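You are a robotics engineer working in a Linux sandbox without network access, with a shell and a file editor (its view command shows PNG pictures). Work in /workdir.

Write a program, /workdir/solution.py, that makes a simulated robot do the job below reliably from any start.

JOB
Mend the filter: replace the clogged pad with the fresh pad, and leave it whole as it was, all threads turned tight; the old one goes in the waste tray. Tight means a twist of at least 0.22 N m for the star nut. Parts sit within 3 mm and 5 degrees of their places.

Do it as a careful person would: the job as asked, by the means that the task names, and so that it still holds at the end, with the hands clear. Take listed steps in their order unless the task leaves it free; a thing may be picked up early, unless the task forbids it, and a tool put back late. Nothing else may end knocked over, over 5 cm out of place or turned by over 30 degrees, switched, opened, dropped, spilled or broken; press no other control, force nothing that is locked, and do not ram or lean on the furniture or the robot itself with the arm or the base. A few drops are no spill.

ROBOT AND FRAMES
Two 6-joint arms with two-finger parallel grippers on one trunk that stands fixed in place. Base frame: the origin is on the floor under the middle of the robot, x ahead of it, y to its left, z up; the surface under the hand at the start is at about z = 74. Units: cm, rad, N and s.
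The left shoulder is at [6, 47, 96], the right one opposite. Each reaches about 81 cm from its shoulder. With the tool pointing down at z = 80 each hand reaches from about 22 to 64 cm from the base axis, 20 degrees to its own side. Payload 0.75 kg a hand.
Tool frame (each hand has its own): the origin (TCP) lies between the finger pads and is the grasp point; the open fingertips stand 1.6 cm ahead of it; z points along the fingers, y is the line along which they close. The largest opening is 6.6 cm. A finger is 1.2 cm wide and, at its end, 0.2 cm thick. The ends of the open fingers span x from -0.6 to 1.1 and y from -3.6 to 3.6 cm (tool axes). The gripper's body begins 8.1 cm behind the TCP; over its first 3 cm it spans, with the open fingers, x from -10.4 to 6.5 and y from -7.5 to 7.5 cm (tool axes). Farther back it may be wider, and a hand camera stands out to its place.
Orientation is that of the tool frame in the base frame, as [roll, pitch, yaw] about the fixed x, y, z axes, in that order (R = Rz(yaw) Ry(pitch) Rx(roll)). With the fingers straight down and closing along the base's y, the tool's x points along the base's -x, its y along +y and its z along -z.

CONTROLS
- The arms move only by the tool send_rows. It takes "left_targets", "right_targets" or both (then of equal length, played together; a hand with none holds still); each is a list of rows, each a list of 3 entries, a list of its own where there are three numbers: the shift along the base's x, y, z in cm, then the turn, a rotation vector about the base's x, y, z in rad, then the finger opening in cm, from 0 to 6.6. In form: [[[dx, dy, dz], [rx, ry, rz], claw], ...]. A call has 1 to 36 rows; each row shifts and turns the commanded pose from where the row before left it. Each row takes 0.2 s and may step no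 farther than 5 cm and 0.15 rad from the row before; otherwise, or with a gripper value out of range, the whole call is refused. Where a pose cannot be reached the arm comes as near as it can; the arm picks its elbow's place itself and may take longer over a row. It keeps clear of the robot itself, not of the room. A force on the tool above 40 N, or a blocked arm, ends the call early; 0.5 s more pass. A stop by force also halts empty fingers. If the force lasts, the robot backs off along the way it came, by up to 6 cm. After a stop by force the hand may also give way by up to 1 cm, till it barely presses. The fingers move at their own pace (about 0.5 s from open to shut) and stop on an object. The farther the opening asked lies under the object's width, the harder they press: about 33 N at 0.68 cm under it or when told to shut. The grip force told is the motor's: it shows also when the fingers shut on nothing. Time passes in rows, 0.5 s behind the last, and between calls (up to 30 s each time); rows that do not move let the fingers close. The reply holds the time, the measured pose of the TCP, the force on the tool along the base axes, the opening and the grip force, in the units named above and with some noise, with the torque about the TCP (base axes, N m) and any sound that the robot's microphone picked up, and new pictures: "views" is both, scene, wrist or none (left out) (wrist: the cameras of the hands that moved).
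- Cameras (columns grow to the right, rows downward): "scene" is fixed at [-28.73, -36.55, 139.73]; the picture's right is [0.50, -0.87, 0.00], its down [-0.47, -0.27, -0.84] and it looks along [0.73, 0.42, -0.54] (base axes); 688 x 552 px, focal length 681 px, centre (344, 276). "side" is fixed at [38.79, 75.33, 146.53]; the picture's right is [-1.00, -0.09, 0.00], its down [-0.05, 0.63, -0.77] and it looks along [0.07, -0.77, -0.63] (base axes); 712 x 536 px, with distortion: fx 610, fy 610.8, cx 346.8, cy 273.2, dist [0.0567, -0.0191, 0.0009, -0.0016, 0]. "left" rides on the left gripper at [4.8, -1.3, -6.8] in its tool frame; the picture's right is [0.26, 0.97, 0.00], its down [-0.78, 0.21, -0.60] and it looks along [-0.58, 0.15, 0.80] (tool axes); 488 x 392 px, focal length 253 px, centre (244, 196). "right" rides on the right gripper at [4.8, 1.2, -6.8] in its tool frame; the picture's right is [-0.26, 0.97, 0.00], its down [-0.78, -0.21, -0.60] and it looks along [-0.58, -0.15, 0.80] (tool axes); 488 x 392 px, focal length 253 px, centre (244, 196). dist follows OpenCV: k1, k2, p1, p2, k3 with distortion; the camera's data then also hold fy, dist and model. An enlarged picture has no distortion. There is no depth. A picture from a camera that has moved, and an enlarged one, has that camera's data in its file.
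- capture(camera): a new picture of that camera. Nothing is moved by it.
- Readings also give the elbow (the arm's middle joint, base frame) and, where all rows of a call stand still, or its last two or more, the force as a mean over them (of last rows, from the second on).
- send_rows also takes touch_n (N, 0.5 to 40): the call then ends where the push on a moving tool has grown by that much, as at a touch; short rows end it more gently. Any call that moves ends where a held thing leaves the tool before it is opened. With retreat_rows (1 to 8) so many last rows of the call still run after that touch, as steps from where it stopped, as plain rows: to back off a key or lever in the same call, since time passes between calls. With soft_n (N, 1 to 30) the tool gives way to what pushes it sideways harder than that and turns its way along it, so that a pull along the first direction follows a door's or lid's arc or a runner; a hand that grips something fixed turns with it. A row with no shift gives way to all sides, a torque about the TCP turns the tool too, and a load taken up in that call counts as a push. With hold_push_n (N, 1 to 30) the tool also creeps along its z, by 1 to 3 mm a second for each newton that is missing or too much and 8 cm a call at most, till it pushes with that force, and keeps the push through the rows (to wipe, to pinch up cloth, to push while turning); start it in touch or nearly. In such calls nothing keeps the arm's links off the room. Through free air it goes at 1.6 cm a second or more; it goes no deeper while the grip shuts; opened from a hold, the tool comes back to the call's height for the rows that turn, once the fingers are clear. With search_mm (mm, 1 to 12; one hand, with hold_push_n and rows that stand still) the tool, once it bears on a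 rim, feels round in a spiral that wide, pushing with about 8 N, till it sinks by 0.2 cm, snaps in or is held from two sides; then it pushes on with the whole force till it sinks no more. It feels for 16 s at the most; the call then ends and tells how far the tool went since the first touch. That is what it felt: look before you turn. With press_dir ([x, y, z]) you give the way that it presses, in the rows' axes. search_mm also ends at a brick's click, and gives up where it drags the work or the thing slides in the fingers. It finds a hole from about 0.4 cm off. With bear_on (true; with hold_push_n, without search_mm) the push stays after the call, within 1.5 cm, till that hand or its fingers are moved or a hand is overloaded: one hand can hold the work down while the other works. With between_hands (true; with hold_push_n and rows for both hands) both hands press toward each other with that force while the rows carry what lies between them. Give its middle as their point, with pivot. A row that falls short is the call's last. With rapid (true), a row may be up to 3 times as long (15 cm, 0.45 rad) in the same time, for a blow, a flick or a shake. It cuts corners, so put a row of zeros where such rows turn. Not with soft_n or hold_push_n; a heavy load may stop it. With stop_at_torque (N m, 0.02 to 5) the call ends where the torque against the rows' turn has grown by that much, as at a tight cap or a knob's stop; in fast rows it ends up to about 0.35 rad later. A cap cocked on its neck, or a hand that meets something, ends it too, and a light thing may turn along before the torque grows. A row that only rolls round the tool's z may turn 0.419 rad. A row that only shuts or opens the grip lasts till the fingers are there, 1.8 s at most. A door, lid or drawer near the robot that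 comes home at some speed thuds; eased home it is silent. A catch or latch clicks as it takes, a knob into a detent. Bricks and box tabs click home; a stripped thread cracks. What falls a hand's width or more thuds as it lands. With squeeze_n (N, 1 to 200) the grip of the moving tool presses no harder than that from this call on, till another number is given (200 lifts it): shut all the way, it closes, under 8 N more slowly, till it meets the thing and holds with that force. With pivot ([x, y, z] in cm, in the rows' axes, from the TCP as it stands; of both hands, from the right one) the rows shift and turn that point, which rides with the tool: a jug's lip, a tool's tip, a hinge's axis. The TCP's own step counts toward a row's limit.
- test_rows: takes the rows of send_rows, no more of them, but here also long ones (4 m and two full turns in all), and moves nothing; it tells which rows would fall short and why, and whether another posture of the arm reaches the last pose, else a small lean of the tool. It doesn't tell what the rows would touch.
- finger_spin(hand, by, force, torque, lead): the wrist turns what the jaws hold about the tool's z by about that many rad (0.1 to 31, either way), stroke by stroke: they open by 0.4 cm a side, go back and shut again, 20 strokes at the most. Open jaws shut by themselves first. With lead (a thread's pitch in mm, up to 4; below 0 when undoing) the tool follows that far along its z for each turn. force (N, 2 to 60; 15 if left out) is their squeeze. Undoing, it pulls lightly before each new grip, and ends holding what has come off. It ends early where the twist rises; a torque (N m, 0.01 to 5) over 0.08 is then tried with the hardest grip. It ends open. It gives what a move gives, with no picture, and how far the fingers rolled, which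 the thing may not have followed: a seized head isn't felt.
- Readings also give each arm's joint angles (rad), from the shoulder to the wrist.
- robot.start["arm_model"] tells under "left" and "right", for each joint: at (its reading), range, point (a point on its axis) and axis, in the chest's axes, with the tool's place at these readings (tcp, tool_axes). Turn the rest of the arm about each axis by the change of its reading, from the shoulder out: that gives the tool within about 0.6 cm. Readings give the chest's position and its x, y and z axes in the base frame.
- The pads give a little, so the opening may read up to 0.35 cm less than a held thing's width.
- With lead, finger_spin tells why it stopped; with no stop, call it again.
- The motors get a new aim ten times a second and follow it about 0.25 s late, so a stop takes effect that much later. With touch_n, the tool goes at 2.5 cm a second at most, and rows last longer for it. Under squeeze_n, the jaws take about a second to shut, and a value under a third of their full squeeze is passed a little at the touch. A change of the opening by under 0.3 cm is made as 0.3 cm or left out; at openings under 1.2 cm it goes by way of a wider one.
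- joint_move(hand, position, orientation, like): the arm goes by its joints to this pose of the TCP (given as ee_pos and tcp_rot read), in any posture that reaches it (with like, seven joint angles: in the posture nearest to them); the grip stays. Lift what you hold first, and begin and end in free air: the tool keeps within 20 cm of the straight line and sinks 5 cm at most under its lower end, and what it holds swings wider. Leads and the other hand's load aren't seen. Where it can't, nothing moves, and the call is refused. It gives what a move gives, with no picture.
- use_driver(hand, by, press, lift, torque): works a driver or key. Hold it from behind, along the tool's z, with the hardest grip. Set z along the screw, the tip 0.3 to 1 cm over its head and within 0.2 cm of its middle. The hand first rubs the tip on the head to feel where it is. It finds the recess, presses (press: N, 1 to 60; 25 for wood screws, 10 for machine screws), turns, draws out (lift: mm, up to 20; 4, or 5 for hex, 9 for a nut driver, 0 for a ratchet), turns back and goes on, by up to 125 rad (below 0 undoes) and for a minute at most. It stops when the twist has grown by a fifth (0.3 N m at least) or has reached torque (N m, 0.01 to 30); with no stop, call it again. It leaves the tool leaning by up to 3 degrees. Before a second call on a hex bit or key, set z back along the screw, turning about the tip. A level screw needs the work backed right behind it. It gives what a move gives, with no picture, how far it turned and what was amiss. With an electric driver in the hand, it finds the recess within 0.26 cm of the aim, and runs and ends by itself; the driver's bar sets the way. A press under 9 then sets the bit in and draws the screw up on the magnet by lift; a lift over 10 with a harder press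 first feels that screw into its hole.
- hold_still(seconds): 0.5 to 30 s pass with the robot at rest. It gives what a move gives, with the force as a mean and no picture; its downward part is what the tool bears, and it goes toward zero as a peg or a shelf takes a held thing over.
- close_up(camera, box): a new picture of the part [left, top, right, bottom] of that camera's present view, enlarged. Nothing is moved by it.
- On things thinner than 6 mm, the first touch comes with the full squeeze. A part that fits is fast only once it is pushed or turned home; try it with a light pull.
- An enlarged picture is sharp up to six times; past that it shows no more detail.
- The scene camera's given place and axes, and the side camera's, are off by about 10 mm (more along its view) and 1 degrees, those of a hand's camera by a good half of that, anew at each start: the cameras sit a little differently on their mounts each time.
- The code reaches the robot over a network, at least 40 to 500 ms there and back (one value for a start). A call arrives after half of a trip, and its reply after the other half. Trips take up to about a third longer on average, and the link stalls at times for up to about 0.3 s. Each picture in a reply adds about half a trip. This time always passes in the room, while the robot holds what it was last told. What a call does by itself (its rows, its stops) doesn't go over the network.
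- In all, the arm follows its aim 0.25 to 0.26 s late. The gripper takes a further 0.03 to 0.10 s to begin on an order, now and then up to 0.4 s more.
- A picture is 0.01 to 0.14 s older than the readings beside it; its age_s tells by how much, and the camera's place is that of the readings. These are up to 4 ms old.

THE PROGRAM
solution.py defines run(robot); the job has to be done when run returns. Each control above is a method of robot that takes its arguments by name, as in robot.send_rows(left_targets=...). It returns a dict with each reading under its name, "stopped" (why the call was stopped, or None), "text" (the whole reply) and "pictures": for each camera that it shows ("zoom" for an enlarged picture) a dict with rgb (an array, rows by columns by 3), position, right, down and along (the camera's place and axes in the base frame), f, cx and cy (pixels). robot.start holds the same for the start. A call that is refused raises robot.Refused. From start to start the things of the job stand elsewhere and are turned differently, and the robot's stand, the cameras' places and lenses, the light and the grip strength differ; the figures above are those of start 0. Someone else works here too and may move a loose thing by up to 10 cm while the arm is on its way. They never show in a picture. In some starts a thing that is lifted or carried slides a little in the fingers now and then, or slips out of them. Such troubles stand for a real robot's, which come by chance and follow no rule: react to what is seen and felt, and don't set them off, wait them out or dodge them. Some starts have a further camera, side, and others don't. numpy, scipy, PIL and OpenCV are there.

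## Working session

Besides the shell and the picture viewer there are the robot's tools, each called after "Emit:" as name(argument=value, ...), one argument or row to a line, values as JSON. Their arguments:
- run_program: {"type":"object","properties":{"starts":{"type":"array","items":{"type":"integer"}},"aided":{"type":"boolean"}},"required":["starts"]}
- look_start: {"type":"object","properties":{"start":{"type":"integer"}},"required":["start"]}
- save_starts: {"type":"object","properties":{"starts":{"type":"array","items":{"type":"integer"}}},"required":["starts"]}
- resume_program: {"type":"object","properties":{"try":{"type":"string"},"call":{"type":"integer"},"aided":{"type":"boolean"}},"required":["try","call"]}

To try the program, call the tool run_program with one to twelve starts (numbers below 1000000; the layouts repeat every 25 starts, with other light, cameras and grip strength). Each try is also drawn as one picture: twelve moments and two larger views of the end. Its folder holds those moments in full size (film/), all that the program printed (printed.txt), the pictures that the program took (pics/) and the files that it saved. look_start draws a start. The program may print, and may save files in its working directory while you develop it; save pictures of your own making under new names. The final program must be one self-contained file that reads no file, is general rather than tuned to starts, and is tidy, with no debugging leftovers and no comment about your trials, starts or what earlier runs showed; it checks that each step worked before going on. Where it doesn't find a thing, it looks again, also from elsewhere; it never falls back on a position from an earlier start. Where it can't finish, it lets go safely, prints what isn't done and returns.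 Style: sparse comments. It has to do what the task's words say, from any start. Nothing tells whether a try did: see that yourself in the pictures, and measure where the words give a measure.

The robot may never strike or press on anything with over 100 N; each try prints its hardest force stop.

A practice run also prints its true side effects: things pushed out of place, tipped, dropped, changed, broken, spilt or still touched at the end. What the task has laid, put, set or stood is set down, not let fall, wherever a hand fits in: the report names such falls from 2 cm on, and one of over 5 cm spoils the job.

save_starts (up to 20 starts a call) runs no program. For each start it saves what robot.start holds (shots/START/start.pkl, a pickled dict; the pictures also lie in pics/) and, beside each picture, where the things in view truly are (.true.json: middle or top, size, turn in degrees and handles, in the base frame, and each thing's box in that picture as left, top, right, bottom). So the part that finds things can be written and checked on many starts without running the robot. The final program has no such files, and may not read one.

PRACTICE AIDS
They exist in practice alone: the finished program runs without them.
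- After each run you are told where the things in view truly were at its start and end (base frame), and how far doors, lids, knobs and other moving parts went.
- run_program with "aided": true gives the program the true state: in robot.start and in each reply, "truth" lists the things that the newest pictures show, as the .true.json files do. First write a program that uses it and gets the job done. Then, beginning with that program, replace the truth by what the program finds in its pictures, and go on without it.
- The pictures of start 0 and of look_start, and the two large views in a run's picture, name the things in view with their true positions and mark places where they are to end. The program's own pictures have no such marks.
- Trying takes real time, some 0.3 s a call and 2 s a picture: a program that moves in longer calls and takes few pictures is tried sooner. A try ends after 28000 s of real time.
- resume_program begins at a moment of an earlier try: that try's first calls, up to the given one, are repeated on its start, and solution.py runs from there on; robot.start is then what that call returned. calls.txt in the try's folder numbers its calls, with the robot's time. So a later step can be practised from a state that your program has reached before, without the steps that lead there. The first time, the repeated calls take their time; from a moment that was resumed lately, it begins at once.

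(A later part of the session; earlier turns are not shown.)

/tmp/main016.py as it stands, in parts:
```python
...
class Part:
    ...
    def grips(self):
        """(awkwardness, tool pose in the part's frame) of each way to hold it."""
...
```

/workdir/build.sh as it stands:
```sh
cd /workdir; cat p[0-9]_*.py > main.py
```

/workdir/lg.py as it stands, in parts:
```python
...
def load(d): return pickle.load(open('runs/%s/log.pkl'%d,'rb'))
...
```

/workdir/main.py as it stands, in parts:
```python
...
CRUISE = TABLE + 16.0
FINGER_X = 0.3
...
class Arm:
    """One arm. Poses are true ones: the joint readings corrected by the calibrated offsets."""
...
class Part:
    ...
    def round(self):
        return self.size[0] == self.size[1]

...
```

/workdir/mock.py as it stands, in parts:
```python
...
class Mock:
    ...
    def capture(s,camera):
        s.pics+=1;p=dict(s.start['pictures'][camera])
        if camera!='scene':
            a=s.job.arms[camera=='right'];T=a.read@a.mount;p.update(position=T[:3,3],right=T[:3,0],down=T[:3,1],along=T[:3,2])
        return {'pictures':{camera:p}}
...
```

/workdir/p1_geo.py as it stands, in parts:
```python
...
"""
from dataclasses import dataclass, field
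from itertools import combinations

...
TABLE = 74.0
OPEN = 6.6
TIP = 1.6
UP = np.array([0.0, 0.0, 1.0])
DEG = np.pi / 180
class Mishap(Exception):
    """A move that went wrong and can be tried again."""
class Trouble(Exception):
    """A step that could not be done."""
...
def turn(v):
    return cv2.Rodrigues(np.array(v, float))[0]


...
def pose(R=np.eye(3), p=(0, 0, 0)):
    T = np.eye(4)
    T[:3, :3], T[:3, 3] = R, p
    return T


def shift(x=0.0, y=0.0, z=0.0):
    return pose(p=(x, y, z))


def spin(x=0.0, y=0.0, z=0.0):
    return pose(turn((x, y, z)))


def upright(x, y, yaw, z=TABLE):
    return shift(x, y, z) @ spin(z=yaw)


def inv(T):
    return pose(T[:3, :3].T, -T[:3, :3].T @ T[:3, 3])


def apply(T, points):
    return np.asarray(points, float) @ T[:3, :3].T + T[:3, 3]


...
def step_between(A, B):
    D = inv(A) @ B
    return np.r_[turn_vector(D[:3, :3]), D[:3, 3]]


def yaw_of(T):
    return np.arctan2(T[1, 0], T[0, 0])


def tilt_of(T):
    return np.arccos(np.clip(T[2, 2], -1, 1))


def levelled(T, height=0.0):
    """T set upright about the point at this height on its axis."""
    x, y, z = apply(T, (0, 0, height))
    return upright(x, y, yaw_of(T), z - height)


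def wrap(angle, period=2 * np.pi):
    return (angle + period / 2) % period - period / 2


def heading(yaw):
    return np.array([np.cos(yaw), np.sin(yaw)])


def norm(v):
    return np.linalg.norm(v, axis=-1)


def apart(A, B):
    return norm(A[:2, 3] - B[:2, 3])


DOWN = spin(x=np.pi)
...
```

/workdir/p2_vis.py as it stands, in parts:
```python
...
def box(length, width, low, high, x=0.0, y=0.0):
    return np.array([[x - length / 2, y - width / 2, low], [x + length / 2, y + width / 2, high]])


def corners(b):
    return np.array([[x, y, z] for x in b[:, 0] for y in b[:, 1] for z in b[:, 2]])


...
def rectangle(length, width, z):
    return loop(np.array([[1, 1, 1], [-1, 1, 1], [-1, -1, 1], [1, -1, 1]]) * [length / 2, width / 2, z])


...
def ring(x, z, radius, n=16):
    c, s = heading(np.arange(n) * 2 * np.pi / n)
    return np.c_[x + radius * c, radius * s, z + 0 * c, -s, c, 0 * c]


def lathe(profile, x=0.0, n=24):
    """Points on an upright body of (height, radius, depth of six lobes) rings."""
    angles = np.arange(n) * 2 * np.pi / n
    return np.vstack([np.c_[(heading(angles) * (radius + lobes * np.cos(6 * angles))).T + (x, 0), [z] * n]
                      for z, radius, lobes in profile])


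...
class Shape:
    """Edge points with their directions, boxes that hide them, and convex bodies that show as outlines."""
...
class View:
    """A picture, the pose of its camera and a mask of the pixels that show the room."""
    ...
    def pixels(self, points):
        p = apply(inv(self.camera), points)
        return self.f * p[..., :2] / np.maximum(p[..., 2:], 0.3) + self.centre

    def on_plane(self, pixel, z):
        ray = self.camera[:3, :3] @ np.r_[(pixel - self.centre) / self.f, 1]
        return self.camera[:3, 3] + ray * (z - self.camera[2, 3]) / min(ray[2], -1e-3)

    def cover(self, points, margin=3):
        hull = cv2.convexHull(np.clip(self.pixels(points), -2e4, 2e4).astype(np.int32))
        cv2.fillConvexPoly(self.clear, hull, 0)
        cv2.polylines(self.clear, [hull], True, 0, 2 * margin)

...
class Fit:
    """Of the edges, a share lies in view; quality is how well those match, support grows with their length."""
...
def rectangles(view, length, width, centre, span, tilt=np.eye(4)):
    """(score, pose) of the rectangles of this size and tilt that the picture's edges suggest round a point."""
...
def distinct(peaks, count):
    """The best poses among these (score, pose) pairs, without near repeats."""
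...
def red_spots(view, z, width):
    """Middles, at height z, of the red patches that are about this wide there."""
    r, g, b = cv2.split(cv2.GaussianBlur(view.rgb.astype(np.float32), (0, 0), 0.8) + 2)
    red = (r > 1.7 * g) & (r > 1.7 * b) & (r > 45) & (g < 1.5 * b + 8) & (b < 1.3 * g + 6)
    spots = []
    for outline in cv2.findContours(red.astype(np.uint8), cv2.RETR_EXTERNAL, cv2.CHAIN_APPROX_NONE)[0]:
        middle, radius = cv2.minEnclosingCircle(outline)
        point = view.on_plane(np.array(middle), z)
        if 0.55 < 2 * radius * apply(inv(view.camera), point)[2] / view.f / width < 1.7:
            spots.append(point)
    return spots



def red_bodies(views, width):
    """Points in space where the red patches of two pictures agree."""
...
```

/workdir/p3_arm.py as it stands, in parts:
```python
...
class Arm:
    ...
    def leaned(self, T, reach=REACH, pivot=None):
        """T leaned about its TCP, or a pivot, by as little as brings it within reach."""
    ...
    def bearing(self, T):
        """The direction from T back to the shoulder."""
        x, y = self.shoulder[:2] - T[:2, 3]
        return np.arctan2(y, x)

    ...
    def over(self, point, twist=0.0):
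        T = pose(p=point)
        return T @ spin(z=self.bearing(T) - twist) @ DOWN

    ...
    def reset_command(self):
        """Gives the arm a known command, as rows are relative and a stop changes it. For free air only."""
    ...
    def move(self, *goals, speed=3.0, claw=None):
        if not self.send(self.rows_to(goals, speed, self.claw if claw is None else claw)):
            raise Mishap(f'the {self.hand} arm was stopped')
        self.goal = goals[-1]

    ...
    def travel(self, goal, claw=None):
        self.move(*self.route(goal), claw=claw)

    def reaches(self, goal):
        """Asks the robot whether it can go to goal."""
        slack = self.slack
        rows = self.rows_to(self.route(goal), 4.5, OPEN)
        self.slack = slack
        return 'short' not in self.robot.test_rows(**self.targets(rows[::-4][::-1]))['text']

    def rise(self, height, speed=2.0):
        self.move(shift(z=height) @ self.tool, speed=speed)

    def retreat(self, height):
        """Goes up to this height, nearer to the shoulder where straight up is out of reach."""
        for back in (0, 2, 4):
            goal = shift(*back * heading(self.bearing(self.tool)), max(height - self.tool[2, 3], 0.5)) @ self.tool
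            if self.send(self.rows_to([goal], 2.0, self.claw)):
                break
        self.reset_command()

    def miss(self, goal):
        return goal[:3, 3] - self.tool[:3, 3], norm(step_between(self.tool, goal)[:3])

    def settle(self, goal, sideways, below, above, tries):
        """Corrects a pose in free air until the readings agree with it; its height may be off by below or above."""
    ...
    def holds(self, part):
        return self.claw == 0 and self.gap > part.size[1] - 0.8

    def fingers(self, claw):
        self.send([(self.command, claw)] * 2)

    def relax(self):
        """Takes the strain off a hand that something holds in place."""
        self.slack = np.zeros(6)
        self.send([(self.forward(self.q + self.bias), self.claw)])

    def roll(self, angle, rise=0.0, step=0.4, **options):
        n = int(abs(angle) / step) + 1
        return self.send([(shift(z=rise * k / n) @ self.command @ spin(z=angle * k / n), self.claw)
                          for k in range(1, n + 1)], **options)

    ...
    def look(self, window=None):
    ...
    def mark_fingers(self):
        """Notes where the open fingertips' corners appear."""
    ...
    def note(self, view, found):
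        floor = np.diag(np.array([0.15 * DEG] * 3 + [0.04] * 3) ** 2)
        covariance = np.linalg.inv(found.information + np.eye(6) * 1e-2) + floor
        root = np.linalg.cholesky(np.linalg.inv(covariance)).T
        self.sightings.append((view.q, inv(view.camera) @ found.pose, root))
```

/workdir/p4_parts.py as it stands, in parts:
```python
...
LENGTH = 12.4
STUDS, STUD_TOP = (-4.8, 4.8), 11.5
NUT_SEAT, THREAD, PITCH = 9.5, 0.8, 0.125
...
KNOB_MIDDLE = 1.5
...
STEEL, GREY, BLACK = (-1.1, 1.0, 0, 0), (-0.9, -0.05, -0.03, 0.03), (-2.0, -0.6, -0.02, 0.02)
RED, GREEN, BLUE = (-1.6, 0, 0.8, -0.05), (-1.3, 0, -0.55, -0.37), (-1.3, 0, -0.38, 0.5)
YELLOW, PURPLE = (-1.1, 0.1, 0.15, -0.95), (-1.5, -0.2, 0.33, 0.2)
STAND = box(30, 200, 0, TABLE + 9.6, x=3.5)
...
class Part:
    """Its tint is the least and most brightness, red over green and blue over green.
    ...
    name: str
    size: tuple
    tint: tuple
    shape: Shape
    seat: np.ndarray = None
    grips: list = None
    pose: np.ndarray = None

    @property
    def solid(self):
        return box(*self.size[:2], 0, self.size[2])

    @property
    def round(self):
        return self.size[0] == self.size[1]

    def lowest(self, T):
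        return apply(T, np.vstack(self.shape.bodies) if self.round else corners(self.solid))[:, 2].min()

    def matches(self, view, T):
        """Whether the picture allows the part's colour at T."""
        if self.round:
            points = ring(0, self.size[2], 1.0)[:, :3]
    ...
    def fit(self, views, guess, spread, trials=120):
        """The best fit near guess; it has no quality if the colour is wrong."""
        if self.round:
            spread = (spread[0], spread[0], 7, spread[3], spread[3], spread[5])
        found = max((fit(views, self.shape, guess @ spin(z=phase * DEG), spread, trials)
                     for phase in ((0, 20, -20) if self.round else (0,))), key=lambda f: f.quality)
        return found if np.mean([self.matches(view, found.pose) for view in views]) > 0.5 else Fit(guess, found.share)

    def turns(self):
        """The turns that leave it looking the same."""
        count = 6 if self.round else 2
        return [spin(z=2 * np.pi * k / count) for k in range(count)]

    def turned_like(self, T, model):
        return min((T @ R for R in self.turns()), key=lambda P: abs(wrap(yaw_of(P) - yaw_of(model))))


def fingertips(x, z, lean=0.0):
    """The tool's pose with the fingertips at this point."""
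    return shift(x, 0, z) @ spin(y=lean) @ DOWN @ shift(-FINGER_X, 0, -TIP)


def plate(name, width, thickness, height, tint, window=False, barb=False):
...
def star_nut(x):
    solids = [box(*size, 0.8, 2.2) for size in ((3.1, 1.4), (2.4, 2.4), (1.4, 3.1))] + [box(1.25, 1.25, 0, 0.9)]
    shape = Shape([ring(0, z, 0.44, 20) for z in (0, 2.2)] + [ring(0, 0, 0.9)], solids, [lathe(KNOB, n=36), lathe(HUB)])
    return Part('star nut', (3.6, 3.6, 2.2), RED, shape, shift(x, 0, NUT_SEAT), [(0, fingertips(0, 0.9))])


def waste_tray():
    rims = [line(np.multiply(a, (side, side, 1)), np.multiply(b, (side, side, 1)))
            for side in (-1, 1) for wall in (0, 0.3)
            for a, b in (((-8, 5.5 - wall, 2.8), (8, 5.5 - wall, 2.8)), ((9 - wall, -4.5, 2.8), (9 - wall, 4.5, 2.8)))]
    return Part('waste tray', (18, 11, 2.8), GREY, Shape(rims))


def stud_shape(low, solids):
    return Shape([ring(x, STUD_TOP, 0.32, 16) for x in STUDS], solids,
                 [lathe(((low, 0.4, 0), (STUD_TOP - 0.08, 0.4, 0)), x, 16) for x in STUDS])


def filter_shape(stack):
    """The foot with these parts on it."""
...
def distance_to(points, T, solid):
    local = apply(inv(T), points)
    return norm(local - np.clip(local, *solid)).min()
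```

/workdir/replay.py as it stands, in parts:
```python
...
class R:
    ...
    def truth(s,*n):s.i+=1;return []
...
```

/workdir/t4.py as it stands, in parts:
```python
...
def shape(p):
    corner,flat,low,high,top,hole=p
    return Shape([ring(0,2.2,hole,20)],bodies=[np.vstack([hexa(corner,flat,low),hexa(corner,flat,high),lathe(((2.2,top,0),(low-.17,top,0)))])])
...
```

```bash
cd /workdir && cat > /tmp/ori.py <<'E'
import pickle,glob
for f in sorted(glob.glob('/workdir/runs/01[56]_start*/log.pkl')):
    s,log=pickle.load(open(f,'rb'))
    last={}
    for n,k,r in log:
        for x in r.get('truth',[]) or []:
            if 'centre' in x: last[x['name']]=x
    fy=last['filter foot']['yaw']
    print(f.split('/')[-2],[(n[:4],round((last[n]['yaw']-fy+90)%360-90),last[n]['centre'][2]) for n in ('fresh pad','collector plate','feed plate','coarse pad','head plate') if n in last])
E
python3 /tmp/ori.py
```

```text
015_start1 [('fres', 135, 74.4), ('coll', 0, 79.1), ('feed', 0, 80.5), ('coar', 0, 81.6), ('head', -40, 75.8)]
015_start10 [('fres', 260, 74.4), ('coll', 104, 74.7), ('feed', 104, 74.7), ('coar', 104, 74.4), ('head', 14, 75.8)]
015_start14 [('fres', -4, 74.4), ('coll', 0, 79.1), ('feed', 0, 80.5), ('coar', 0, 81.6), ('head', 0, 83.9)]
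015_start16 [('fres', 0, 74.4), ('coll', 56, 74.7), ('feed', -34, 74.7), ('coar', 56, 74.4), ('head', 55, 75.8)]
015_start19 [('fres', 170, 74.4), ('coll', 93, 74.7), ('feed', 93, 74.7), ('coar', 93, 74.4), ('head', 92, 75.8)]
015_start2 [('fres', 230, 74.4), ('coll', 78, 74.7), ('feed', -13, 74.7), ('coar', 79, 74.4), ('head', -12, 75.8)]
015_start23 [('fres', -76, 74.4), ('coll', 0, 79.1), ('feed', 0, 80.5), ('coar', 24, 74.4), ('head', -67, 75.8)]
015_start24 [('fres', 20, 74.4), ('coll', 99, 74.7), ('feed', 9, 74.7), ('coar', 99, 74.4), ('head', 99, 75.8)]
015_start4 [('fres', 26, 74.4), ('coll', 96, 74.7), ('feed', 96, 74.7), ('coar', 96, 74.4), ('head', 97, 75.8)]
015_start5 [('fres', 227, 74.4), ('coll', 67, 74.7), ('feed', 66, 74.7), ('coar', 66, 74.4), ('head', 66, 75.8)]
015_start6 [('fres', 120, 74.4), ('coll', 110, 74.7), ('feed', 109, 74.7), ('coar', 19, 74.4), ('head', 109, 75.8)]
015_start9 [('fres', 35, 74.4), ('coll', 0, 79.1), ('feed', 0, 80.5), ('coar', 0, 81.6), ('head', 0, 83.9)]
016_start1 [('fres', 180, 77.9), ('coll', 0, 79.1), ('feed', 0, 80.5), ('coar', 0, 81.6), ('head', 0, 83.9)]
016_start10 [('fres', -1, 77.9), ('coll', 0, 79.1), ('feed', 0, 80.5), ('coar', -1, 81.6), ('head', 0, 83.9)]
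016_start14 [('fres', 0, 77.9), ('coll', 0, 79.1), ('feed', 1, 80.5), ('coar', 1, 81.6), ('head', 0, 83.9)]
016_start16 [('fres', 0, 74.4), ('coll', 55, 74.7), ('feed', -35, 74.7), ('coar', -35, 74.4), ('head', 55, 75.8)]
016_start19 [('fres', 180, 77.9), ('coll', 0, 79.1), ('feed', 0, 80.5), ('coar', 0, 81.6), ('head', 0, 83.9)]
016_start2 [('fres', 0, 77.9), ('coll', 0, 79.1), ('feed', 0, 80.5), ('coar', 0, 81.6), ('head', 0, 83.9)]
016_start23 [('fres', -76, 74.4), ('coll', 21, 74.7), ('feed', 22, 74.7), ('coar', 22, 74.4), ('head', 0, 76.7)]
016_start24 [('fres', 18, 74.4), ('coll', 96, 74.7), ('feed', 6, 74.7), ('coar', 96, 74.4), ('head', 96, 75.8)]
016_start4 [('fres', 181, 77.9), ('coll', 0, 79.1), ('feed', 0, 80.5), ('coar', 1, 81.6), ('head', 0, 83.9)]
016_start5 [('fres', 0, 77.9), ('coll', 0, 79.1), ('feed', 0, 80.5), ('coar', 0, 81.6), ('head', 0, 83.9)]
016_start6 [('fres', 180, 77.9), ('coll', 0, 79.1), ('feed', 0, 80.5), ('coar', 0, 81.6), ('head', 0, 83.9)]
016_start9 [('fres', 35, 74.4), ('coll', -31, 74.7), ('feed', -31, 74.7), ('coar', 240, 74.4), ('head', -31, 75.8)]
```

```bash
cd /workdir && cp p5_job.py /tmp/p5_old.py && python3 - <<'E'
import re
s=open('p4_parts.py').read()
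s=s.replace('''def stud_shape(low, solids):
    return Shape([ring(x, STUD_TOP, 0.32, 16) for x in STUDS], solids,
                 [lathe(((low, 0.4, 0), (STUD_TOP - 0.08, 0.4, 0)), x, 16) for x in STUDS])''','''def stud_shape(low, solids, studs=STUDS):
    return Shape([ring(x, STUD_TOP, 0.32, 16) for x in studs], solids,
                 [lathe(((low, 0.4, 0), (STUD_TOP - 0.08, 0.4, 0)), x, 16) for x in studs])''')
open('p4_parts.py','w').write(s)
s=open('p2_vis.py').read()
s=s.replace("    return spots\n\n\n\ndef red_bodies","    return spots\n\n\ndef red_bodies")
if not s.endswith('\n'): s+='\n'
open('p2_vis.py','w').write(s)
s=open('p1_geo.py').read()
s=s.replace("from dataclasses import dataclass, field\n","from collections import Counter\nfrom dataclasses import dataclass, field, replace\n")
open('p1_geo.py','w').write(s)
E
cat > p5_job.py <<'E'


# ---------------------------------------------------------------- seeing

GOOD_FIT, FAIR_FIT = 0.63, 0.45
EASY_REACH = 58.5
TILTS = ([spin(x=angle * DEG) for angle in (-30, -15, 15, 30)]
         + [spin(y=angle * DEG) for angle in (-40, -24, -12, 12, 24, 40)])
NUT_RESTS = [spin(), spin(y=np.pi)] + [spin(z=yaw * DEG) @ spin(y=tilt * DEG)
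                                       for tilt in (47, 90) for yaw in range(0, 360, 30)]


class Bench:
    """What is known of the things on the table, and the looking that keeps it true."""

    def __init__(self, robot):
        self.robot = robot
        self.arms = [Arm(robot, 'left'), Arm(robot, 'right')]
        self.clogged = plate('clogged pad', 5.8, 0.9, 3.5, PURPLE)
        self.fresh = plate('fresh pad', 5.8, 0.9, 3.5, GREEN, window=True)
        plates = [plate('collector plate', 5.0, 1.4, 4.4, BLACK),
                  plate('feed plate', 5.8, 1.4, 5.8, BLUE),
                  plate('coarse pad', 5.0, 0.9, 7.2, YELLOW, window=True),
                  plate('head plate', 5.8, 1.4, 8.1, STEEL, barb=True)]
        self.nuts = [star_nut(x) for x in STUDS]
        self.wanted = [self.fresh, *plates, *self.nuts]
        self.foot, self.tray = Part('filter', (20, 12, 1.0), None, None), waste_tray()
        self.things = [self.foot, self.tray, self.clogged, *self.wanted]
        self.lost, self.tight, self.main = [self.foot, self.fresh, self.tray], [], None
        self.restack([self.clogged, *plates, *self.nuts])

    def restack(self, stack):
        self.stack = sorted(stack, key=lambda part: (part.seat[2, 3], part.seat[0, 3]))
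        self.tight = [nut for nut in self.tight if nut in stack]
        self.foot.shape = filter_shape(self.stack)

    def unstack(self, part):
        self.restack([other for other in self.stack if other is not part])

    def lose(self, part):
        """Marks a part as to be looked for, and returns the mishap to raise."""
        self.lost = [part] + [other for other in self.lost if other is not part]
        return Mishap(f'the {part.name} is not where it should be')

    def lying(self):
        """The things at known places, without those on the studs."""
        return [thing for thing in self.things if thing not in self.stack + self.lost + [arm.load for arm in self.arms]]

    def off_seat(self, part):
        return (inv(self.foot.pose @ part.seat) @ part.pose)[:3, 3]

    def nearest(self, T):
        return min(self.arms, key=lambda arm: norm(arm.shoulder - T[:3, 3]) - 4 * (arm is self.main))

    def nut_stretch(self, arm):
        return max(arm.stretch(self.foot.pose @ nut.seat @ shift(z=4.5) @ DOWN) for nut in self.nuts)

    def use(self, arm):
        """Sends the other arm out of the way."""
        for other in self.arms:
            rest = other.over((28, 0.9 * other.shoulder[1], CRUISE + 8))
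            if other is not arm and apart(other.tool, rest) > 3:
                other.travel(rest)

    def look_at(self, arm, point, height, twist=0.0):
        self.use(arm)
        goal = arm.over(point + UP * height, twist) @ shift(0.36 * (height + 6.8) - 4.8)
        try:
            arm.travel(arm.leaned(goal, EASY_REACH, point), claw=OPEN)
        except Mishap:
            if arm.reply['stopped']:
                raise
            arm.reset_command()
        return arm.look()

    def rest(self, part, T):
        part.pose = levelled(T, STUD_TOP if part is self.foot else part.size[2]) if tilt_of(T) < 3 * DEG else T

    def sight(self, view, part, spread):
        """Refines a resting part's pose from a picture."""
        found = part.fit([view], part.pose, spread)
        if found.quality < FAIR_FIT:
            wide = part.fit([view], part.pose, np.multiply(spread, 2.5), 400)
            if wide.quality > FAIR_FIT + 0.1:
                found = wide
            elif found.quality < FAIR_FIT - 0.07 or apart(found.pose, wide.pose) > 0.2:
                raise self.lose(part)
        self.rest(part, found.pose)

    def sight_load(self, arm, into=None):
        """Measures how the load sits in the fingers, and checks that what it goes into is still in place."""
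        part, view = arm.load, arm.look()
        found = part.fit([view], view.tool @ arm.held, (1.5, 3, 1.5, 0.25, 0.1, 0.2))
        if found.quality < GOOD_FIT:
            wide = part.fit([view], view.tool @ arm.held, (6, 15, 3, 1.0, 0.15, 0.6), 600)
            found = wide if wide.quality > found.quality + 0.03 else found
        if found.quality < FAIR_FIT - 0.1:
            raise Mishap(f'the {part.name} does not sit in the fingers as it should')
        arm.held = inv(view.tool) @ found.pose
        view.cover(apply(found.pose, part.hull))
        if into:
            found = fit([view], into.shape, into.pose, (0.5, 0.5, 2, 0.4, 0.4, 0.2))
            if found.share > 0.1 and found.quality < FAIR_FIT - 0.15:
                raise self.lose(into)
        return view

    def refine_studs(self, view, studs, spread):
        found = fit([view], stud_shape(NUT_SEAT, self.foot.shape.solids, studs), self.foot.pose, spread)
        if found.quality > FAIR_FIT:
            self.rest(self.foot, found.pose)

    def sight_studs(self):
        """Measures the studs from where the hand holds a plate over them, and checks the topmost plate."""
        arm = self.main
        self.use(arm)
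        tool = min((self.foot.pose @ R @ shift(1.5, 0, STUD_TOP + 3.5) @ DOWN for R in self.foot.turns()),
                   key=lambda T: abs(arm.twist(T)))
        arm.travel(arm.leaned(tool, EASY_REACH + 1), claw=OPEN)
        view = arm.look()
        self.sight(view, self.foot, (0.5, 0.5, 2, 0.4, 0.4, 0.2))
        if not any(part.round for part in self.stack):
            self.refine_studs(view, STUDS, (0.2, 0.2, 0.7, 0.1, 0.1, 0.08))
            for part in self.stack[-1:]:
                part.pose = self.foot.pose @ part.seat
                self.sight(view, part, (1, 1, 1, 0.15, 0.15, 0.3))
                if abs(self.off_seat(part)[2]) > 0.4:
                    raise self.lose(part)

    def other_nuts(self, part):
        return [self.foot.pose @ nut.seat if nut in self.stack else nut.pose
                for nut in self.nuts if nut is not part and nut not in self.lost]

    def guesses(self, view, part, centre, span):
        """Poses at which a picture may show the part flat on the table, the likeliest first."""
        if part.round:
            others = [view.on_plane(view.pixels(apply(T, UP * KNOB_MIDDLE)), TABLE + KNOB_MIDDLE)
                      for T in self.other_nuts(part)]
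            found = [upright(*spot[:2], 0) for spot in red_spots(view, TABLE + KNOB_MIDDLE, 3.6)
                     if all(norm(spot - other) > 2.5 for other in others)]
        else:
            tops = distinct(rectangles(view, *part.size[:2], (*centre, TABLE + part.size[2]), span), 30)
            found = [T for T in (shift(z=-part.size[2]) @ top for top in tops) if part.matches(view, T)]
        if part is self.foot:
            spots = red_spots(view, TABLE + NUT_SEAT + KNOB_MIDDLE, 3.6)
            found[:0] = [upright(*(a + b)[:2] / 2, np.arctan2(*(a - b)[1::-1]))
                         for a, b in combinations(spots, 2) if 8.3 < norm(a - b) < 11]
        return [T for T in found if 12 < T[0, 3] < 70 and abs(T[1, 3]) < 65]

    def fallen_guesses(self, views, part, centre):
        """Lists of poses at which a fallen part may lie, the likelier ones first."""
        if part.round:
            for body in sorted(red_bodies(views, 3.6), key=lambda T: norm(T[:2, 3] - centre)):
                if all(norm(body[:3, 3] - apply(T, UP * KNOB_MIDDLE)) > 2 for T in self.other_nuts(part)):
                    yield [body @ rest @ shift(z=-KNOB_MIDDLE) for rest in NUT_RESTS]
            return
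        if norm(self.foot.pose[:2, 3] - centre) < 8:
            yield [self.foot.pose @ T for T in (part.seat, shift(z=NUT_SEAT), shift(z=STUD_TOP),
                                                *(shift(z=STUD_TOP - 1) @ spin(y=k * DEG) for k in (-12, 12)))]
        for tilts in ([spin()], TILTS):
            peaks = [(score, top @ shift(z=-part.size[2])) for view in views for tilt in tilts
                     for z in np.arange(-12 * np.sin(tilt_of(tilt)), 13, 1.5) + TABLE + part.size[2]
                     for score, top in rectangles(view, *part.size[:2], (*centre, z), 40, tilt)]
            peaks = [(score, T) for score, T in peaks
                     if -0.8 < part.lowest(T) - TABLE < (STUD_TOP + 1 if apart(T, self.foot.pose) < 6 else 3)]
            yield [T for T in distinct(peaks, 80) if sum(part.matches(view, T) for view in views) > 1][:14]

    def best_fit(self, views, part, guesses, spread, trials=200):
        fits = [part.fit(views, T if part.pose is None else part.turned_like(T, part.pose), spread, trials)
                for T in guesses]
        return max((f for f in fits if f.quality > FAIR_FIT + 0.05 and f.share > 0.45),
                   key=lambda f: f.support, default=Fit())

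    def spot(self, arm, part, place, again=True):
        """Looks for a part on and around a place; returns whether it is there."""
        view = self.look_at(arm, apply(place, (0, 0, 7 if part is self.foot else 0)), 17)
        spread = (1.5, 1.5, 3, 0.5, 0.5, 0.3) if arm.calibrated else (3, 3, 5, 0.8, 0.8, 1)
        found = near = part.fit([view], place, spread, 200)
        if near.quality < GOOD_FIT or part in self.lost or not arm.calibrated:
            found = self.best_fit([view], part, [place] + self.guesses(view, part, place[:2, 3], 52)[:6], spread)
            unmoved = part.pose is not None and apart(near.pose, part.pose) < 0.7 and arm.calibrated
            if found.pose is None and unmoved and near.quality > FAIR_FIT - 0.05:
                found = near
        if found.pose is None:
            return False
        self.rest(part, found.pose)
        if again and apart(place, found.pose) > 4:
            return self.spot(arm, part, part.pose, False)
        if not arm.calibrated and part is not self.tray:
            return self.calibrate(arm, part)
        return True

    def survey(self, arm, part, place, again=True):
        """Looks from three sides for a part that may have fallen; returns whether it is there."""
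        self.prepare(arm)
        centre, found = place[:2, 3], Fit()
        point = np.r_[centre, TABLE + (7 if apart(place, self.foot.pose) < 8 else 1)]
        views = [self.look_at(arm, point, 17, twist) for twist in (0, 1.6, -1.6)]
        for guesses in self.fallen_guesses(views, part, centre):
            found = max(found, self.best_fit(views, part, guesses, (6, 6, 5, 0.6, 0.6, 0.7)), key=lambda f: f.support)
            if found.quality > GOOD_FIT:
                break
        if found.pose is None:
            return False
        self.rest(part, found.pose)
        if again and apart(place, found.pose) > 6:
            return self.survey(arm, part, part.pose, False)
        off = self.off_seat(part)
        if norm(off[:2]) < 0.6 and abs(off[2]) < 0.4 + THREAD * part.round and tilt_of(part.pose) < 10 * DEG:
            self.restack(self.stack + [part])
        return True

    def likely_places(self, part):
        if part.pose is not None:
            yield upright(*part.pose[:2, 3], yaw_of(part.pose))
            self.use(None)
        yield from self.guesses(View(self.robot.capture(camera='scene')['pictures']['scene']), part, (42, 0), 110)[:2]
        middle = -12 if part.pose is None else part.pose[1, 3]
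        for y in sorted((-52, -36, -20, -6, 6, 20, 36, 52), key=lambda y: abs(y - middle)):
            view = self.look_at(self.nearest(shift(y=y)), np.array([40, y, TABLE]), 30, -np.sign(y) * 0.6)
            yield from self.guesses(view, part, (40, y), 80)[:2]

    def find(self, part):
        fallen = part.seat is not None and part.pose is not None
        if fallen and apart(part.pose, self.foot.pose) < 15:
            self.unstack(part)
            self.locate(self.main, self.foot)
        search = self.survey if fallen else self.spot
        if not any(search(self.nearest(place), part, place) for place in self.likely_places(part)):
            raise Trouble(f'the {part.name} is nowhere to be seen')
        self.lost.remove(part)
        self.main = self.main or min(self.arms, key=self.nut_stretch)

    def locate(self, arm, part):
        """Takes a fresh look at a part, with the arm that is to handle it."""
        if part in self.stack:
            self.locate(arm, self.foot)
            part.pose = self.foot.pose @ part.seat
            return
        if part.round or part is self.tray or self.is_astray(part):
            self.prepare(arm)
        if not self.spot(arm, part, part.pose):
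            raise self.lose(part)

    def is_astray(self, part):
        return tilt_of(part.pose) > 10 * DEG or part.lowest(part.pose) > TABLE + 0.7

    def prepare(self, arm):
        """Calibrates an arm on the nearest flat thing, unless that has been done."""
        if not arm.calibrated:
            flat = [thing for thing in self.lying() if not (thing.round or thing is self.tray or self.is_astray(thing))]
            self.locate(arm, min(flat + [self.foot], key=lambda thing: norm(thing.pose[:3, 3] - arm.shoulder)))

    def calibrate(self, arm, part):
        """Calibrates an arm on six views of a part; returns whether they agree."""
        arm.sightings, arm.finger_marks, misfits = [], [], []
        top = STUD_TOP if part is self.foot else part.size[2]
        for twist, height in ((0, 17), (1.5, 18), (-1.5, 18), (-0.6, 11), (0.7, 11), (2.6, 12)):
            view = self.look_at(arm, apply(part.pose, (0, 0, top - 2)), height, twist)
            spread = (2, 2, 3, 0.8, 0.8, 0.6) if len(arm.sightings) < 3 else (1, 1, 1, 0.4, 0.4, 0.3)
            found = part.fit([view], part.pose, spread, 400)
            if not arm.finger_marks:
                arm.mark_fingers()
            if found.quality > FAIR_FIT:
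                arm.note(view, found)
                part.pose, misfits = arm.calibrate(part.pose)
        print('   cal', arm.offsets / DEG, arm.mount_error, misfits, len(arm.finger_marks))  #DBG
        arm.calibrated = np.sum(np.less(misfits, 4)) >= 4
        if not arm.calibrated:
            arm.offsets, arm.mount_error = np.zeros(6), np.zeros(6)
        return arm.calibrated
E
cat > p6_handle.py <<'E'


# ---------------------------------------------------------------- handling

HAND = np.array([(x, y, -8.1) for x in np.linspace(-10.4, 6.5, 7) for y in np.linspace(-7.5, 7.5, 6)]
                + [(x, y, -5.9) for x in (4, 5.7) for y in (-2, 0, 2)]
                + [(FINGER_X + k * (0.5 + 0.3 * t), side * (3.55 + 0.47 * t), TIP - t)
                   for t in (0, 1.5, 3, 4.5, 6) for k in (-1, 1) for side in (-1, 1)])
WORKSPACE = (57.0, 60.0)
LEANS = (-40 * DEG, 50 * DEG)
SWING = 2.7
NUT_CLAW = 5.2
BARRED = 100


class Handler(Bench):
    """Chooses grips and places, and carries parts."""

    def __init__(self, robot):
        super().__init__(robot)
        self.missed = []

    def obstacles(self, *ignored):
        found = [(np.eye(4), STAND)]
        if not any(thing is self.foot or thing in self.stack for thing in ignored):
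            found.append((self.foot.pose, box(LENGTH + 1, 5.8, 0, 12.0)))
        return found + [(thing.pose, thing.solid) for thing in self.lying() if thing not in ignored]

    def strain(self, arm, tool, obstacles):
        """How unwelcome a tool pose is for its reach, wrist angle, room and earlier misses."""
        points = apply(tool, HAND)
        room = min(distance_to(points, T, solid) for T, solid in obstacles)
        misses = sum(norm(step_between(T, tool) * (3, 3, 3, 1, 1, 1)) < 1.2 for T in self.missed)
        return (2 * max(arm.stretch(tool) - EASY_REACH, 0) ** 2 + 4 * max(2.0 - room, 0) ** 2 + 2 * misses
                + 0.2 * abs(arm.twist(tool)) + BARRED * (abs(arm.twist(tool)) > SWING))

    def strains(self, arm, part, T, obstacles):
        """The strain of each grip (rows) and turn (columns) on the part at T."""
        return np.array([[awkward + self.strain(arm, T @ R @ grip, obstacles) for R in part.turns()]
                         for awkward, grip in part.grips])

    def checked_strains(self, arm, part, T, obstacles):
        """Bars grips at a plate's far end on the filter, and those that the robot refuses near its stand."""
        strains = self.strains(arm, part, T, obstacles)
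        for k, j in np.argwhere(strains < BARRED):
            grip = part.grips[k][1]
            tool = arm.leaned(T @ part.turns()[j] @ grip)
            if T[2, 3] > TABLE + 3 and grip[0, 3] < -2:
                strains[k, j] += BARRED
            elif distance_to(apply(tool, HAND), np.eye(4), STAND) < 3 and not arm.reaches(tool):
                strains[k, j] += BARRED
        return strains

    def taking(self, arm, part):
        return self.checked_strains(arm, part, part.pose, self.obstacles(part))

    def giving(self, arm, part, place, into):
        return self.checked_strains(arm, part, place, self.obstacles(into, *[part] * (part not in self.stack)))

    def best_grip(self, arm, part, place, into):
        """(strain, grip, end pose) of the easiest way for this arm to take the part to a place."""
        here, there = self.taking(arm, part), self.giving(arm, part, place, into)
        total = here.min(1) + there.min(1)
        k = total.argmin()
        first, last = (part.turns()[strains[k].argmin()] for strains in (here, there))
        return total[k], first @ part.grips[k][1], place @ last @ inv(first)

    def free_spot(self, part, legs):
        """(strain, place) of the handiest place on the bare table for these (arm, strain of each grip) legs."""
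        obstacles, arms = self.obstacles(*[part] * (part not in self.stack)), [arm for arm, _ in legs]
        outline = np.vstack([rectangle(part.size[0], part.size[1] + 2, 0)[::2, :3], (0, 0, 0)])
        spots = []
        for x, y in np.mgrid[24:55:2, -58:59:2].reshape(2, -1).T:
            stretch = {arm: arm.stretch(shift(x, y, TABLE + 2) @ DOWN) for arm in self.arms}
            if max(stretch[arm] for arm in arms) > EASY_REACH + 12:
                continue
            cost = 0.1 * apart(shift(x, y), self.foot.pose)
            cost += 0.3 * sum(max(s - 55 if arm in arms else 70 - s, 0) for arm, s in stretch.items())
            for yaw in np.arange(0, np.pi, np.pi / (1 if part.round else 2 if len(arms) == 1 else 6)):
                T = upright(x, y, yaw)
                points = apply(T, outline)
                room = min(distance_to(points, P, solid) for P, solid in obstacles)
                if room > 1.5 and (np.abs(points[:, :2]) < WORKSPACE).all():
                    spots.append((cost + 0.6 * max(3 - room, 0), T))
        if not spots:
            raise Trouble(f'there is no room for the {part.name}')
        best = (np.inf,)
        for cost, T in sorted(spots, key=lambda spot: spot[0])[:400]:
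            if cost + sum(np.min(other_end) for _, other_end in legs) > best[0]:
                break
            strain = sum((other_end + self.strains(arm, part, T, obstacles).min(1)).min() for arm, other_end in legs)
            best = min(best, (cost + strain, strain, T), key=lambda spot: spot[0])
        return best[1:]

    def reach_round(self, arm, part, tool, depth):
        """Lowers the open fingers round a part to this pose, after a last look from depth above."""
        self.missed.append(tool)
        before, back = part.pose, UP if part.round else part.pose[:3, 2]
        arm.travel(arm.leaned(shift(*back * (depth + 0.3)) @ tool),
                   claw=NUT_CLAW if part.round and part in self.stack else OPEN)
        self.sight(arm.look(), part, (0.7, 0.7, 1.5, 0.25, 0.25, 0.15))
        moved = part.pose @ inv(before)
        if part.round:
            moved = shift(*apply(part.pose, UP * KNOB_MIDDLE) - apply(before, UP * KNOB_MIDDLE))
        goal = arm.leaned(moved @ tool)
        arm.settle(shift(*back * depth) @ goal, 0.15, 0.45, 0.8, 4)
        arm.move(goal, speed=0.6)
        if arm.miss(goal)[0][2] < -0.6:
            raise Mishap(f'the fingers did not get round the {part.name}')
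        arm.settle(goal, 0.35, 0.3, 0.18, 2)

    def grasp(self, arm, part):
        arm.fingers(0)
        if not -0.5 < arm.gap - part.size[1] < 0.2:
            raise Mishap(f'the fingers did not close on the {part.name}')
        arm.load, arm.held, self.missed = part, inv(arm.tool) @ part.pose, []
        arm.relax()

    def lift(self, arm):
        part = arm.load
        if part in self.stack:
            arm.rise(self.foot.pose[2, 3] + STUD_TOP + 1.5 - part.pose[2, 3], 1.0)
            self.unstack(part)
        else:
            under = STAND[1, 0] + 2.5 - apply(part.pose, part.hull)[:, 0].min()
            if under > 0:
                arm.move(shift(z=0.8) @ arm.tool, shift(under, 0, 0.8) @ arm.tool, speed=1.0)
            arm.rise(2.0, 1.0)
        self.sight_load(arm)

    def pick(self, arm, part, place, into=None):
        """Picks a part up in the way that suits a place, and returns the pose it is to have there."""
        self.locate(arm, part)
        _, grip, place = self.best_grip(arm, part, place, into)
        self.reach_round(arm, part, part.pose @ grip, part.size[2] + 0.4)
        self.grasp(arm, part)
        self.lift(arm)
        return place

    def release(self, arm):
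        part, arm.load = arm.load, None
        part.pose = levelled(arm.tool @ arm.held)
        arm.relax()
        arm.fingers(NUT_CLAW if part.round else OPEN)

    def put(self, arm, place, into=None, blind=False):
        part = arm.load

        def goal(height):
            T = arm.leaned(place @ inv(arm.held))
            return shift(z=height + part.lowest(place) - part.lowest(T @ arm.held)) @ T

        arm.travel(goal(4.0))
        if not blind:
            self.sight_load(arm, into)
        arm.settle(goal(4.0), 0.3, 1.0, 1.0, 3)
        arm.move(goal(-0.3), speed=0.8)
        if not blind and arm.miss(goal(0))[0][2] < -0.7:
            raise Mishap(f'something lies in the way of the {part.name}')
        self.release(arm)
        arm.rise(4.0)

    def put_aside(self, arm, blind=False):
        """Lays the load on a free spot, as nearly upright as the hand can lean."""
        lean = np.clip(np.arctan2(-arm.held[0, 2], -arm.held[2, 2]), *LEANS)
        resting = pose((spin(y=lean) @ DOWN @ arm.held)[:3, :3])
        resting = shift(z=-arm.load.lowest(resting)) @ resting
        as_held = replace(arm.load, grips=[(0, resting @ inv(arm.held))])
        _, spot = self.free_spot(as_held, [(arm, 0)])
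        R = as_held.turns()[self.strains(arm, as_held, spot, self.obstacles()).argmin()]
        self.put(arm, spot @ R @ resting, blind=blind)

    def set_aside(self, part):
        if part in self.stack:
            part.pose = self.foot.pose @ part.seat
        arm, strains = self.taker_of(part)
        self.put(arm, self.pick(arm, part, self.free_spot(part, [(arm, strains)])[1]))

    def turn_up(self, nut):
        """Turns a fallen nut toward upright, about the line between the fingers."""
        top, obstacles, options = nut.pose[:3, 2], self.obstacles(nut), []
        for yaw in np.arctan2(top[1], top[0]) + np.arange(0, 360, 30 if abs(top[2]) > 0.9 else 180) * DEG:
            tilt = np.arctan2(top[:2] @ heading(yaw), top[2])
            for lean in np.linspace(*LEANS, 10):
                tool = shift(*apply(nut.pose, UP * KNOB_MIDDLE)) @ spin(z=yaw) @ spin(y=lean) @ fingertips(0, -0.5)
                left = abs(lean - tilt - np.clip(lean - tilt, *LEANS))
                options += [(self.strain(arm, tool, obstacles) + 8 * left + abs(lean - tilt / 2)
                             + 3 * (arm is not self.main), arm, tool) for arm in self.arms]
        for _, arm, tool in sorted(options, key=lambda option: option[0])[:20]:
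            if arm.reaches(arm.leaned(tool)):
                break
        else:
            raise Trouble('a star nut lies out of reach')
        self.prepare(arm)
        self.use(arm)
        self.reach_round(arm, nut, tool, 3.4)
        self.grasp(arm, nut)
        self.lift(arm)
        self.put_aside(arm)
        self.lose(nut)

    def taker_of(self, part):
        """The arm that picks the part up most easily, and the strain of each grip."""
        arms = [self.main] if part in self.stack else self.arms
        return min(((arm, self.taking(arm, part).min(1)) for arm in arms),
                   key=lambda leg: leg[1].min() - (leg[0] is self.main))

    def arm_for(self, part, place, into, arms):
        """The one of these arms that takes the part to a place; None if it first had to be laid down on the way."""
        direct = {arm: self.best_grip(arm, part, place, into)[0] for arm in arms
                  if arm is self.main or part not in self.stack}
        arm = min(direct, key=direct.get)
        if direct[arm] < 4:
            return arm
        first = self.taker_of(part)
        last = min(((other, self.giving(other, part, place, into).min(1)) for other in arms),
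                   key=lambda leg: leg[1].min())
        strain, spot = self.free_spot(part, [first, last])
        if direct[arm] < strain + 3:
            return arm
        self.put(first[0], self.pick(first[0], part, spot))
        return None
E
cat > p7_job.py <<'E'


# ---------------------------------------------------------------- the job

LEAD = PITCH * SWING / np.pi
SEARCH = [shift()] * 2 + [shift(*0.18 * heading(k * DEG)) for k in (0, 180, 90, 270, 45, 225, 135, 315)]
MOST_SLIDE = 4.0
TIGHT, AIMED_TORQUE = 0.38, 0.47  # N m as read, which includes the wrist's friction


class Job(Handler):
    def __init__(self, robot):
        super().__init__(robot)
        self.origin, self.within_reach, self.discarded = None, False, False

    def bring_near(self):
        """Draws the filter a little closer by its stack of plates, if a nut is too far to turn."""
        arm = self.main
        self.locate(arm, self.foot)
        if self.origin is None:
            self.origin = self.foot.pose
        way = min(self.nut_stretch(arm) - EASY_REACH + 0.3, MOST_SLIDE - apart(self.origin, self.foot.pose))
        if way > 0.9:
            tool = min((self.foot.pose @ R @ fingertips(0, 6.1) for R in self.foot.turns()),
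                       key=lambda T: abs(arm.twist(T)))
            self.reach_round(arm, self.foot, tool, 4.2)
            arm.fingers(0)
            if arm.gap < 5.3:
                raise Mishap('the fingers did not close on the filter')
            held, bias = inv(arm.tool) @ self.foot.pose, arm.bias
            goal = shift(*way * heading(arm.bearing(self.foot.pose))) @ arm.tool
            arm.move(goal, speed=0.4)
            arm.settle(goal, 0.5, 0.6, 0.6, 3)
            arm.bias, self.foot.pose = bias, levelled(arm.tool @ held)
            arm.relax()
            arm.fingers(OPEN)
            arm.rise(7.0)
        self.within_reach = True

    def thread(self, arm):
        """Slides the load down over its stud or studs."""
        part = arm.load

        def goals(height):
            return [self.foot.pose @ shift(part.seat[0, 3], 0, height) @ R @ inv(arm.held) for R in part.turns()]

        def goal(height):
            return min(goals(height), key=lambda T: abs(wrap(yaw_of(T) - yaw_of(arm.tool))))

        def passes(height, aside):
            arm.move(aside @ goal(height - 0.9), speed=0.4)
            print('   try', height, aside[:2, 3], arm.miss(goal(height))[0], arm.reply[arm.hand + '_contact_force'], self.robot.off(part.name))  #DBG
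            return arm.miss(goal(height))[0][2] > 0.4

        def feel_past(height):
            for aside in SEARCH:
                arm.move(goal(height + 1.3))
                self.sight_load(arm)
                arm.move(aside @ goal(height + 0.6), speed=0.4)
                arm.settle(aside @ goal(height + 0.45), 0.08, 0.3, 0.3, 5)
                if passes(height, aside):
                    return
            raise Mishap(f'the {part.name} does not go on')

        # A nut is first held beside its stud, so that one picture shows both.
        starts = [T @ shift(-2.5 * part.round) for T in goals(STUD_TOP + 2)]
        arm.travel(min(starts, key=lambda T: abs(arm.twist(T)) + 2 * max(arm.stretch(T) - EASY_REACH, 0)))
        view = self.sight_load(arm, self.foot)
        if part.round:
            self.refine_studs(view, [part.seat[0, 3]], (0.1, 0.1, 0.2, 0.25, 0.25, 0.08))
        feel_past(STUD_TOP)
        if not part.round and not passes(NUT_SEAT, shift()):
            feel_past(NUT_SEAT)
        seat = part.seat[2, 3] + THREAD * part.round
        arm.move(goal(seat - 0.3), speed=0.8)
        print('   seat', arm.miss(goal(seat))[0], arm.reply[arm.hand + '_contact_force'], self.robot.off(part.name))  #DBG
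        if arm.miss(goal(seat))[0][2] < -0.6:
            raise Mishap(f'the {part.name} sticks on its way down')
        self.restack(self.stack + [part])
        self.release(arm)

    def go_to_nut(self, nut, twist):
        arm = self.main
        self.locate(arm, nut)
        nut.pose = shift(z=THREAD / 2) @ nut.pose
        self.reach_round(arm, nut, arm.over(apply(nut.pose, (0, 0, 2.5)), twist), 2.9)

    def regrip(self, nut, twist):
        """Closes the fingers on a nut on its stud with the wrist at this angle; returns its height over its seat."""
        arm = self.main
        arm.roll(twist - arm.twist(arm.tool))
        self.sight(arm.look(), nut, (0.5, 0.5, 7, 0.2, 0.2, 0.15))
        arm.settle(arm.over(apply(nut.pose, (0, 0, 2.5)), twist), 0.16, 0.35, 0.35, 4)
        self.grasp(arm, nut)
        return self.off_seat(nut)[2]

    def unscrew(self, nut):
        arm, undone = self.main, 0.0
        self.go_to_nut(nut, SWING)
        for _ in range(20):
            undone = max(undone, self.regrip(nut, SWING) - 0.2) + LEAD
            arm.roll(-2 * SWING, LEAD)
            nut.pose = levelled(arm.tool @ arm.held)
            if undone >= THREAD:
                before = arm.tool
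                arm.rise(0.6)
                print('   pull', _, undone, arm.tool[2, 3] - before[2, 3])  #DBG
                if arm.tool[2, 3] > before[2, 3] + 0.3:
                    self.lift(arm)
                    return
            self.release(arm)
        raise Trouble('a star nut does not come off')

    def screw_down(self, nut):
        arm = self.main
        if apart(arm.tool, self.foot.pose @ nut.seat) > 1 or arm.tool[2, 3] > nut.pose[2, 3] + 3.2:
            self.go_to_nut(nut, -SWING)
        for _ in range(20):
            height = self.regrip(nut, -SWING)
            print('   stroke %.2f' % height, arm.reply[arm.hand + '_ft_torque'][2])  #DBG
            if not arm.roll(2 * SWING, -LEAD - 0.3, 0.1 if height < 0.35 else 0.4, stop_at_torque=0.2):
                break
            self.release(arm)
        else:
            raise Trouble('a star nut does not get tight')
        torque = 0.0
        print('   halt', arm.reply['stopped'], '%.2f' % arm.twist(arm.tool), arm.reply[arm.hand + '_ft_torque'][2], [x[2] for x in self.robot.truth('star', 'filter f')])  #DBG
        for _ in range(10):
            arm.roll(0.03)
            torque = max(torque, arm.reply[arm.hand + '_ft_torque'][2])
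            print('     ', round(arm.twist(arm.tool), 3), arm.reply[arm.hand + '_ft_torque'][2], [x[2] for x in self.robot.truth('star', 'filter f')])  #DBG
            if torque >= AIMED_TORQUE:
                break
        self.release(arm)
        arm.retreat(CRUISE)
        if torque < TIGHT:
            raise Mishap('a star nut is not tight yet')
        if height > 0.45:
            self.take_off(nut)
            raise Mishap('a star nut jammed above its seat')
        self.tight.append(nut)

    def in_tray(self, part):
        return bool((np.abs(apply(inv(self.tray.pose) @ part.pose, part.hull)) < (9, 5.5, 2.8)).all())

    def take_off(self, part):
        if part.round:
            self.unscrew(part)
            self.put_aside(self.main)
        elif part is self.clogged:
            self.discard()
        else:
            self.set_aside(part)

    def discard(self):
        pad, floor = self.clogged, shift(z=0.4)
        if pad in self.stack:
            pad.pose = self.foot.pose @ pad.seat
        if self.in_tray(pad):
            for thing in (self.tray, pad):
                self.locate(self.nearest(pad.pose), thing)
            self.discarded = self.in_tray(pad)
            return
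        arm = self.arm_for(pad, self.tray.pose @ floor, self.tray, self.arms)
        if arm:
            self.locate(arm, self.tray)
            self.put(arm, self.pick(arm, pad, self.tray.pose @ floor, self.tray), self.tray)

    def put_on(self, part):
        if self.arm_for(part, self.foot.pose @ part.seat, self.foot, [self.main]):
            self.sight_studs()
            self.pick(self.main, part, self.foot.pose @ part.seat, self.foot)
            self.thread(self.main)
            if not part.round:
                self.main.rise(self.foot.pose[2, 3] + STUD_TOP + 3.5 - self.main.tool[2, 3])

    def step(self):
        """Does the next thing that the job needs; returns False when nothing is left."""
        if self.lost:
            self.find(self.lost[0])
            return True
        astray = [thing for thing in self.lying() if thing.seat is not None and self.is_astray(thing)]
        slack = [nut for nut in self.nuts if nut in self.stack and nut not in self.tight]
        if not self.within_reach:
            self.bring_near()
        elif astray:
            part = max(astray, key=lambda part: part.pose[2, 3])
            (self.turn_up if part.round else self.set_aside)(part)
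        elif self.stack != self.wanted[:len(self.stack)]:
            self.take_off(self.stack[-1])
        elif not self.discarded:
            self.discard()
        elif slack:
            self.screw_down(slack[0])
        elif len(self.stack) < len(self.wanted):
            self.put_on(self.wanted[len(self.stack)])
        elif len(self.tight) == len(self.nuts):
            self.screw_down(self.tight[0])  # the second nut may have eased the first
        else:
            self.use(None)
            return False
        return True

    def recover(self):
        """Empties the hands and lifts them clear."""
        for arm in self.arms:
            part = arm.load
            if part and arm.holds(part) and part not in self.stack:
                arm.retreat(CRUISE)
                self.put_aside(arm, blind=True)
            elif part:
                self.release(arm)
            elif arm.claw == 0:
                arm.fingers(min(max(arm.gap + 1.7, NUT_CLAW), OPEN))
            if part and part not in self.lost:
                self.lost.append(part)
            arm.retreat(CRUISE)

    def work(self):
        upset, setbacks = False, Counter()
        for _ in range(150):
            try:
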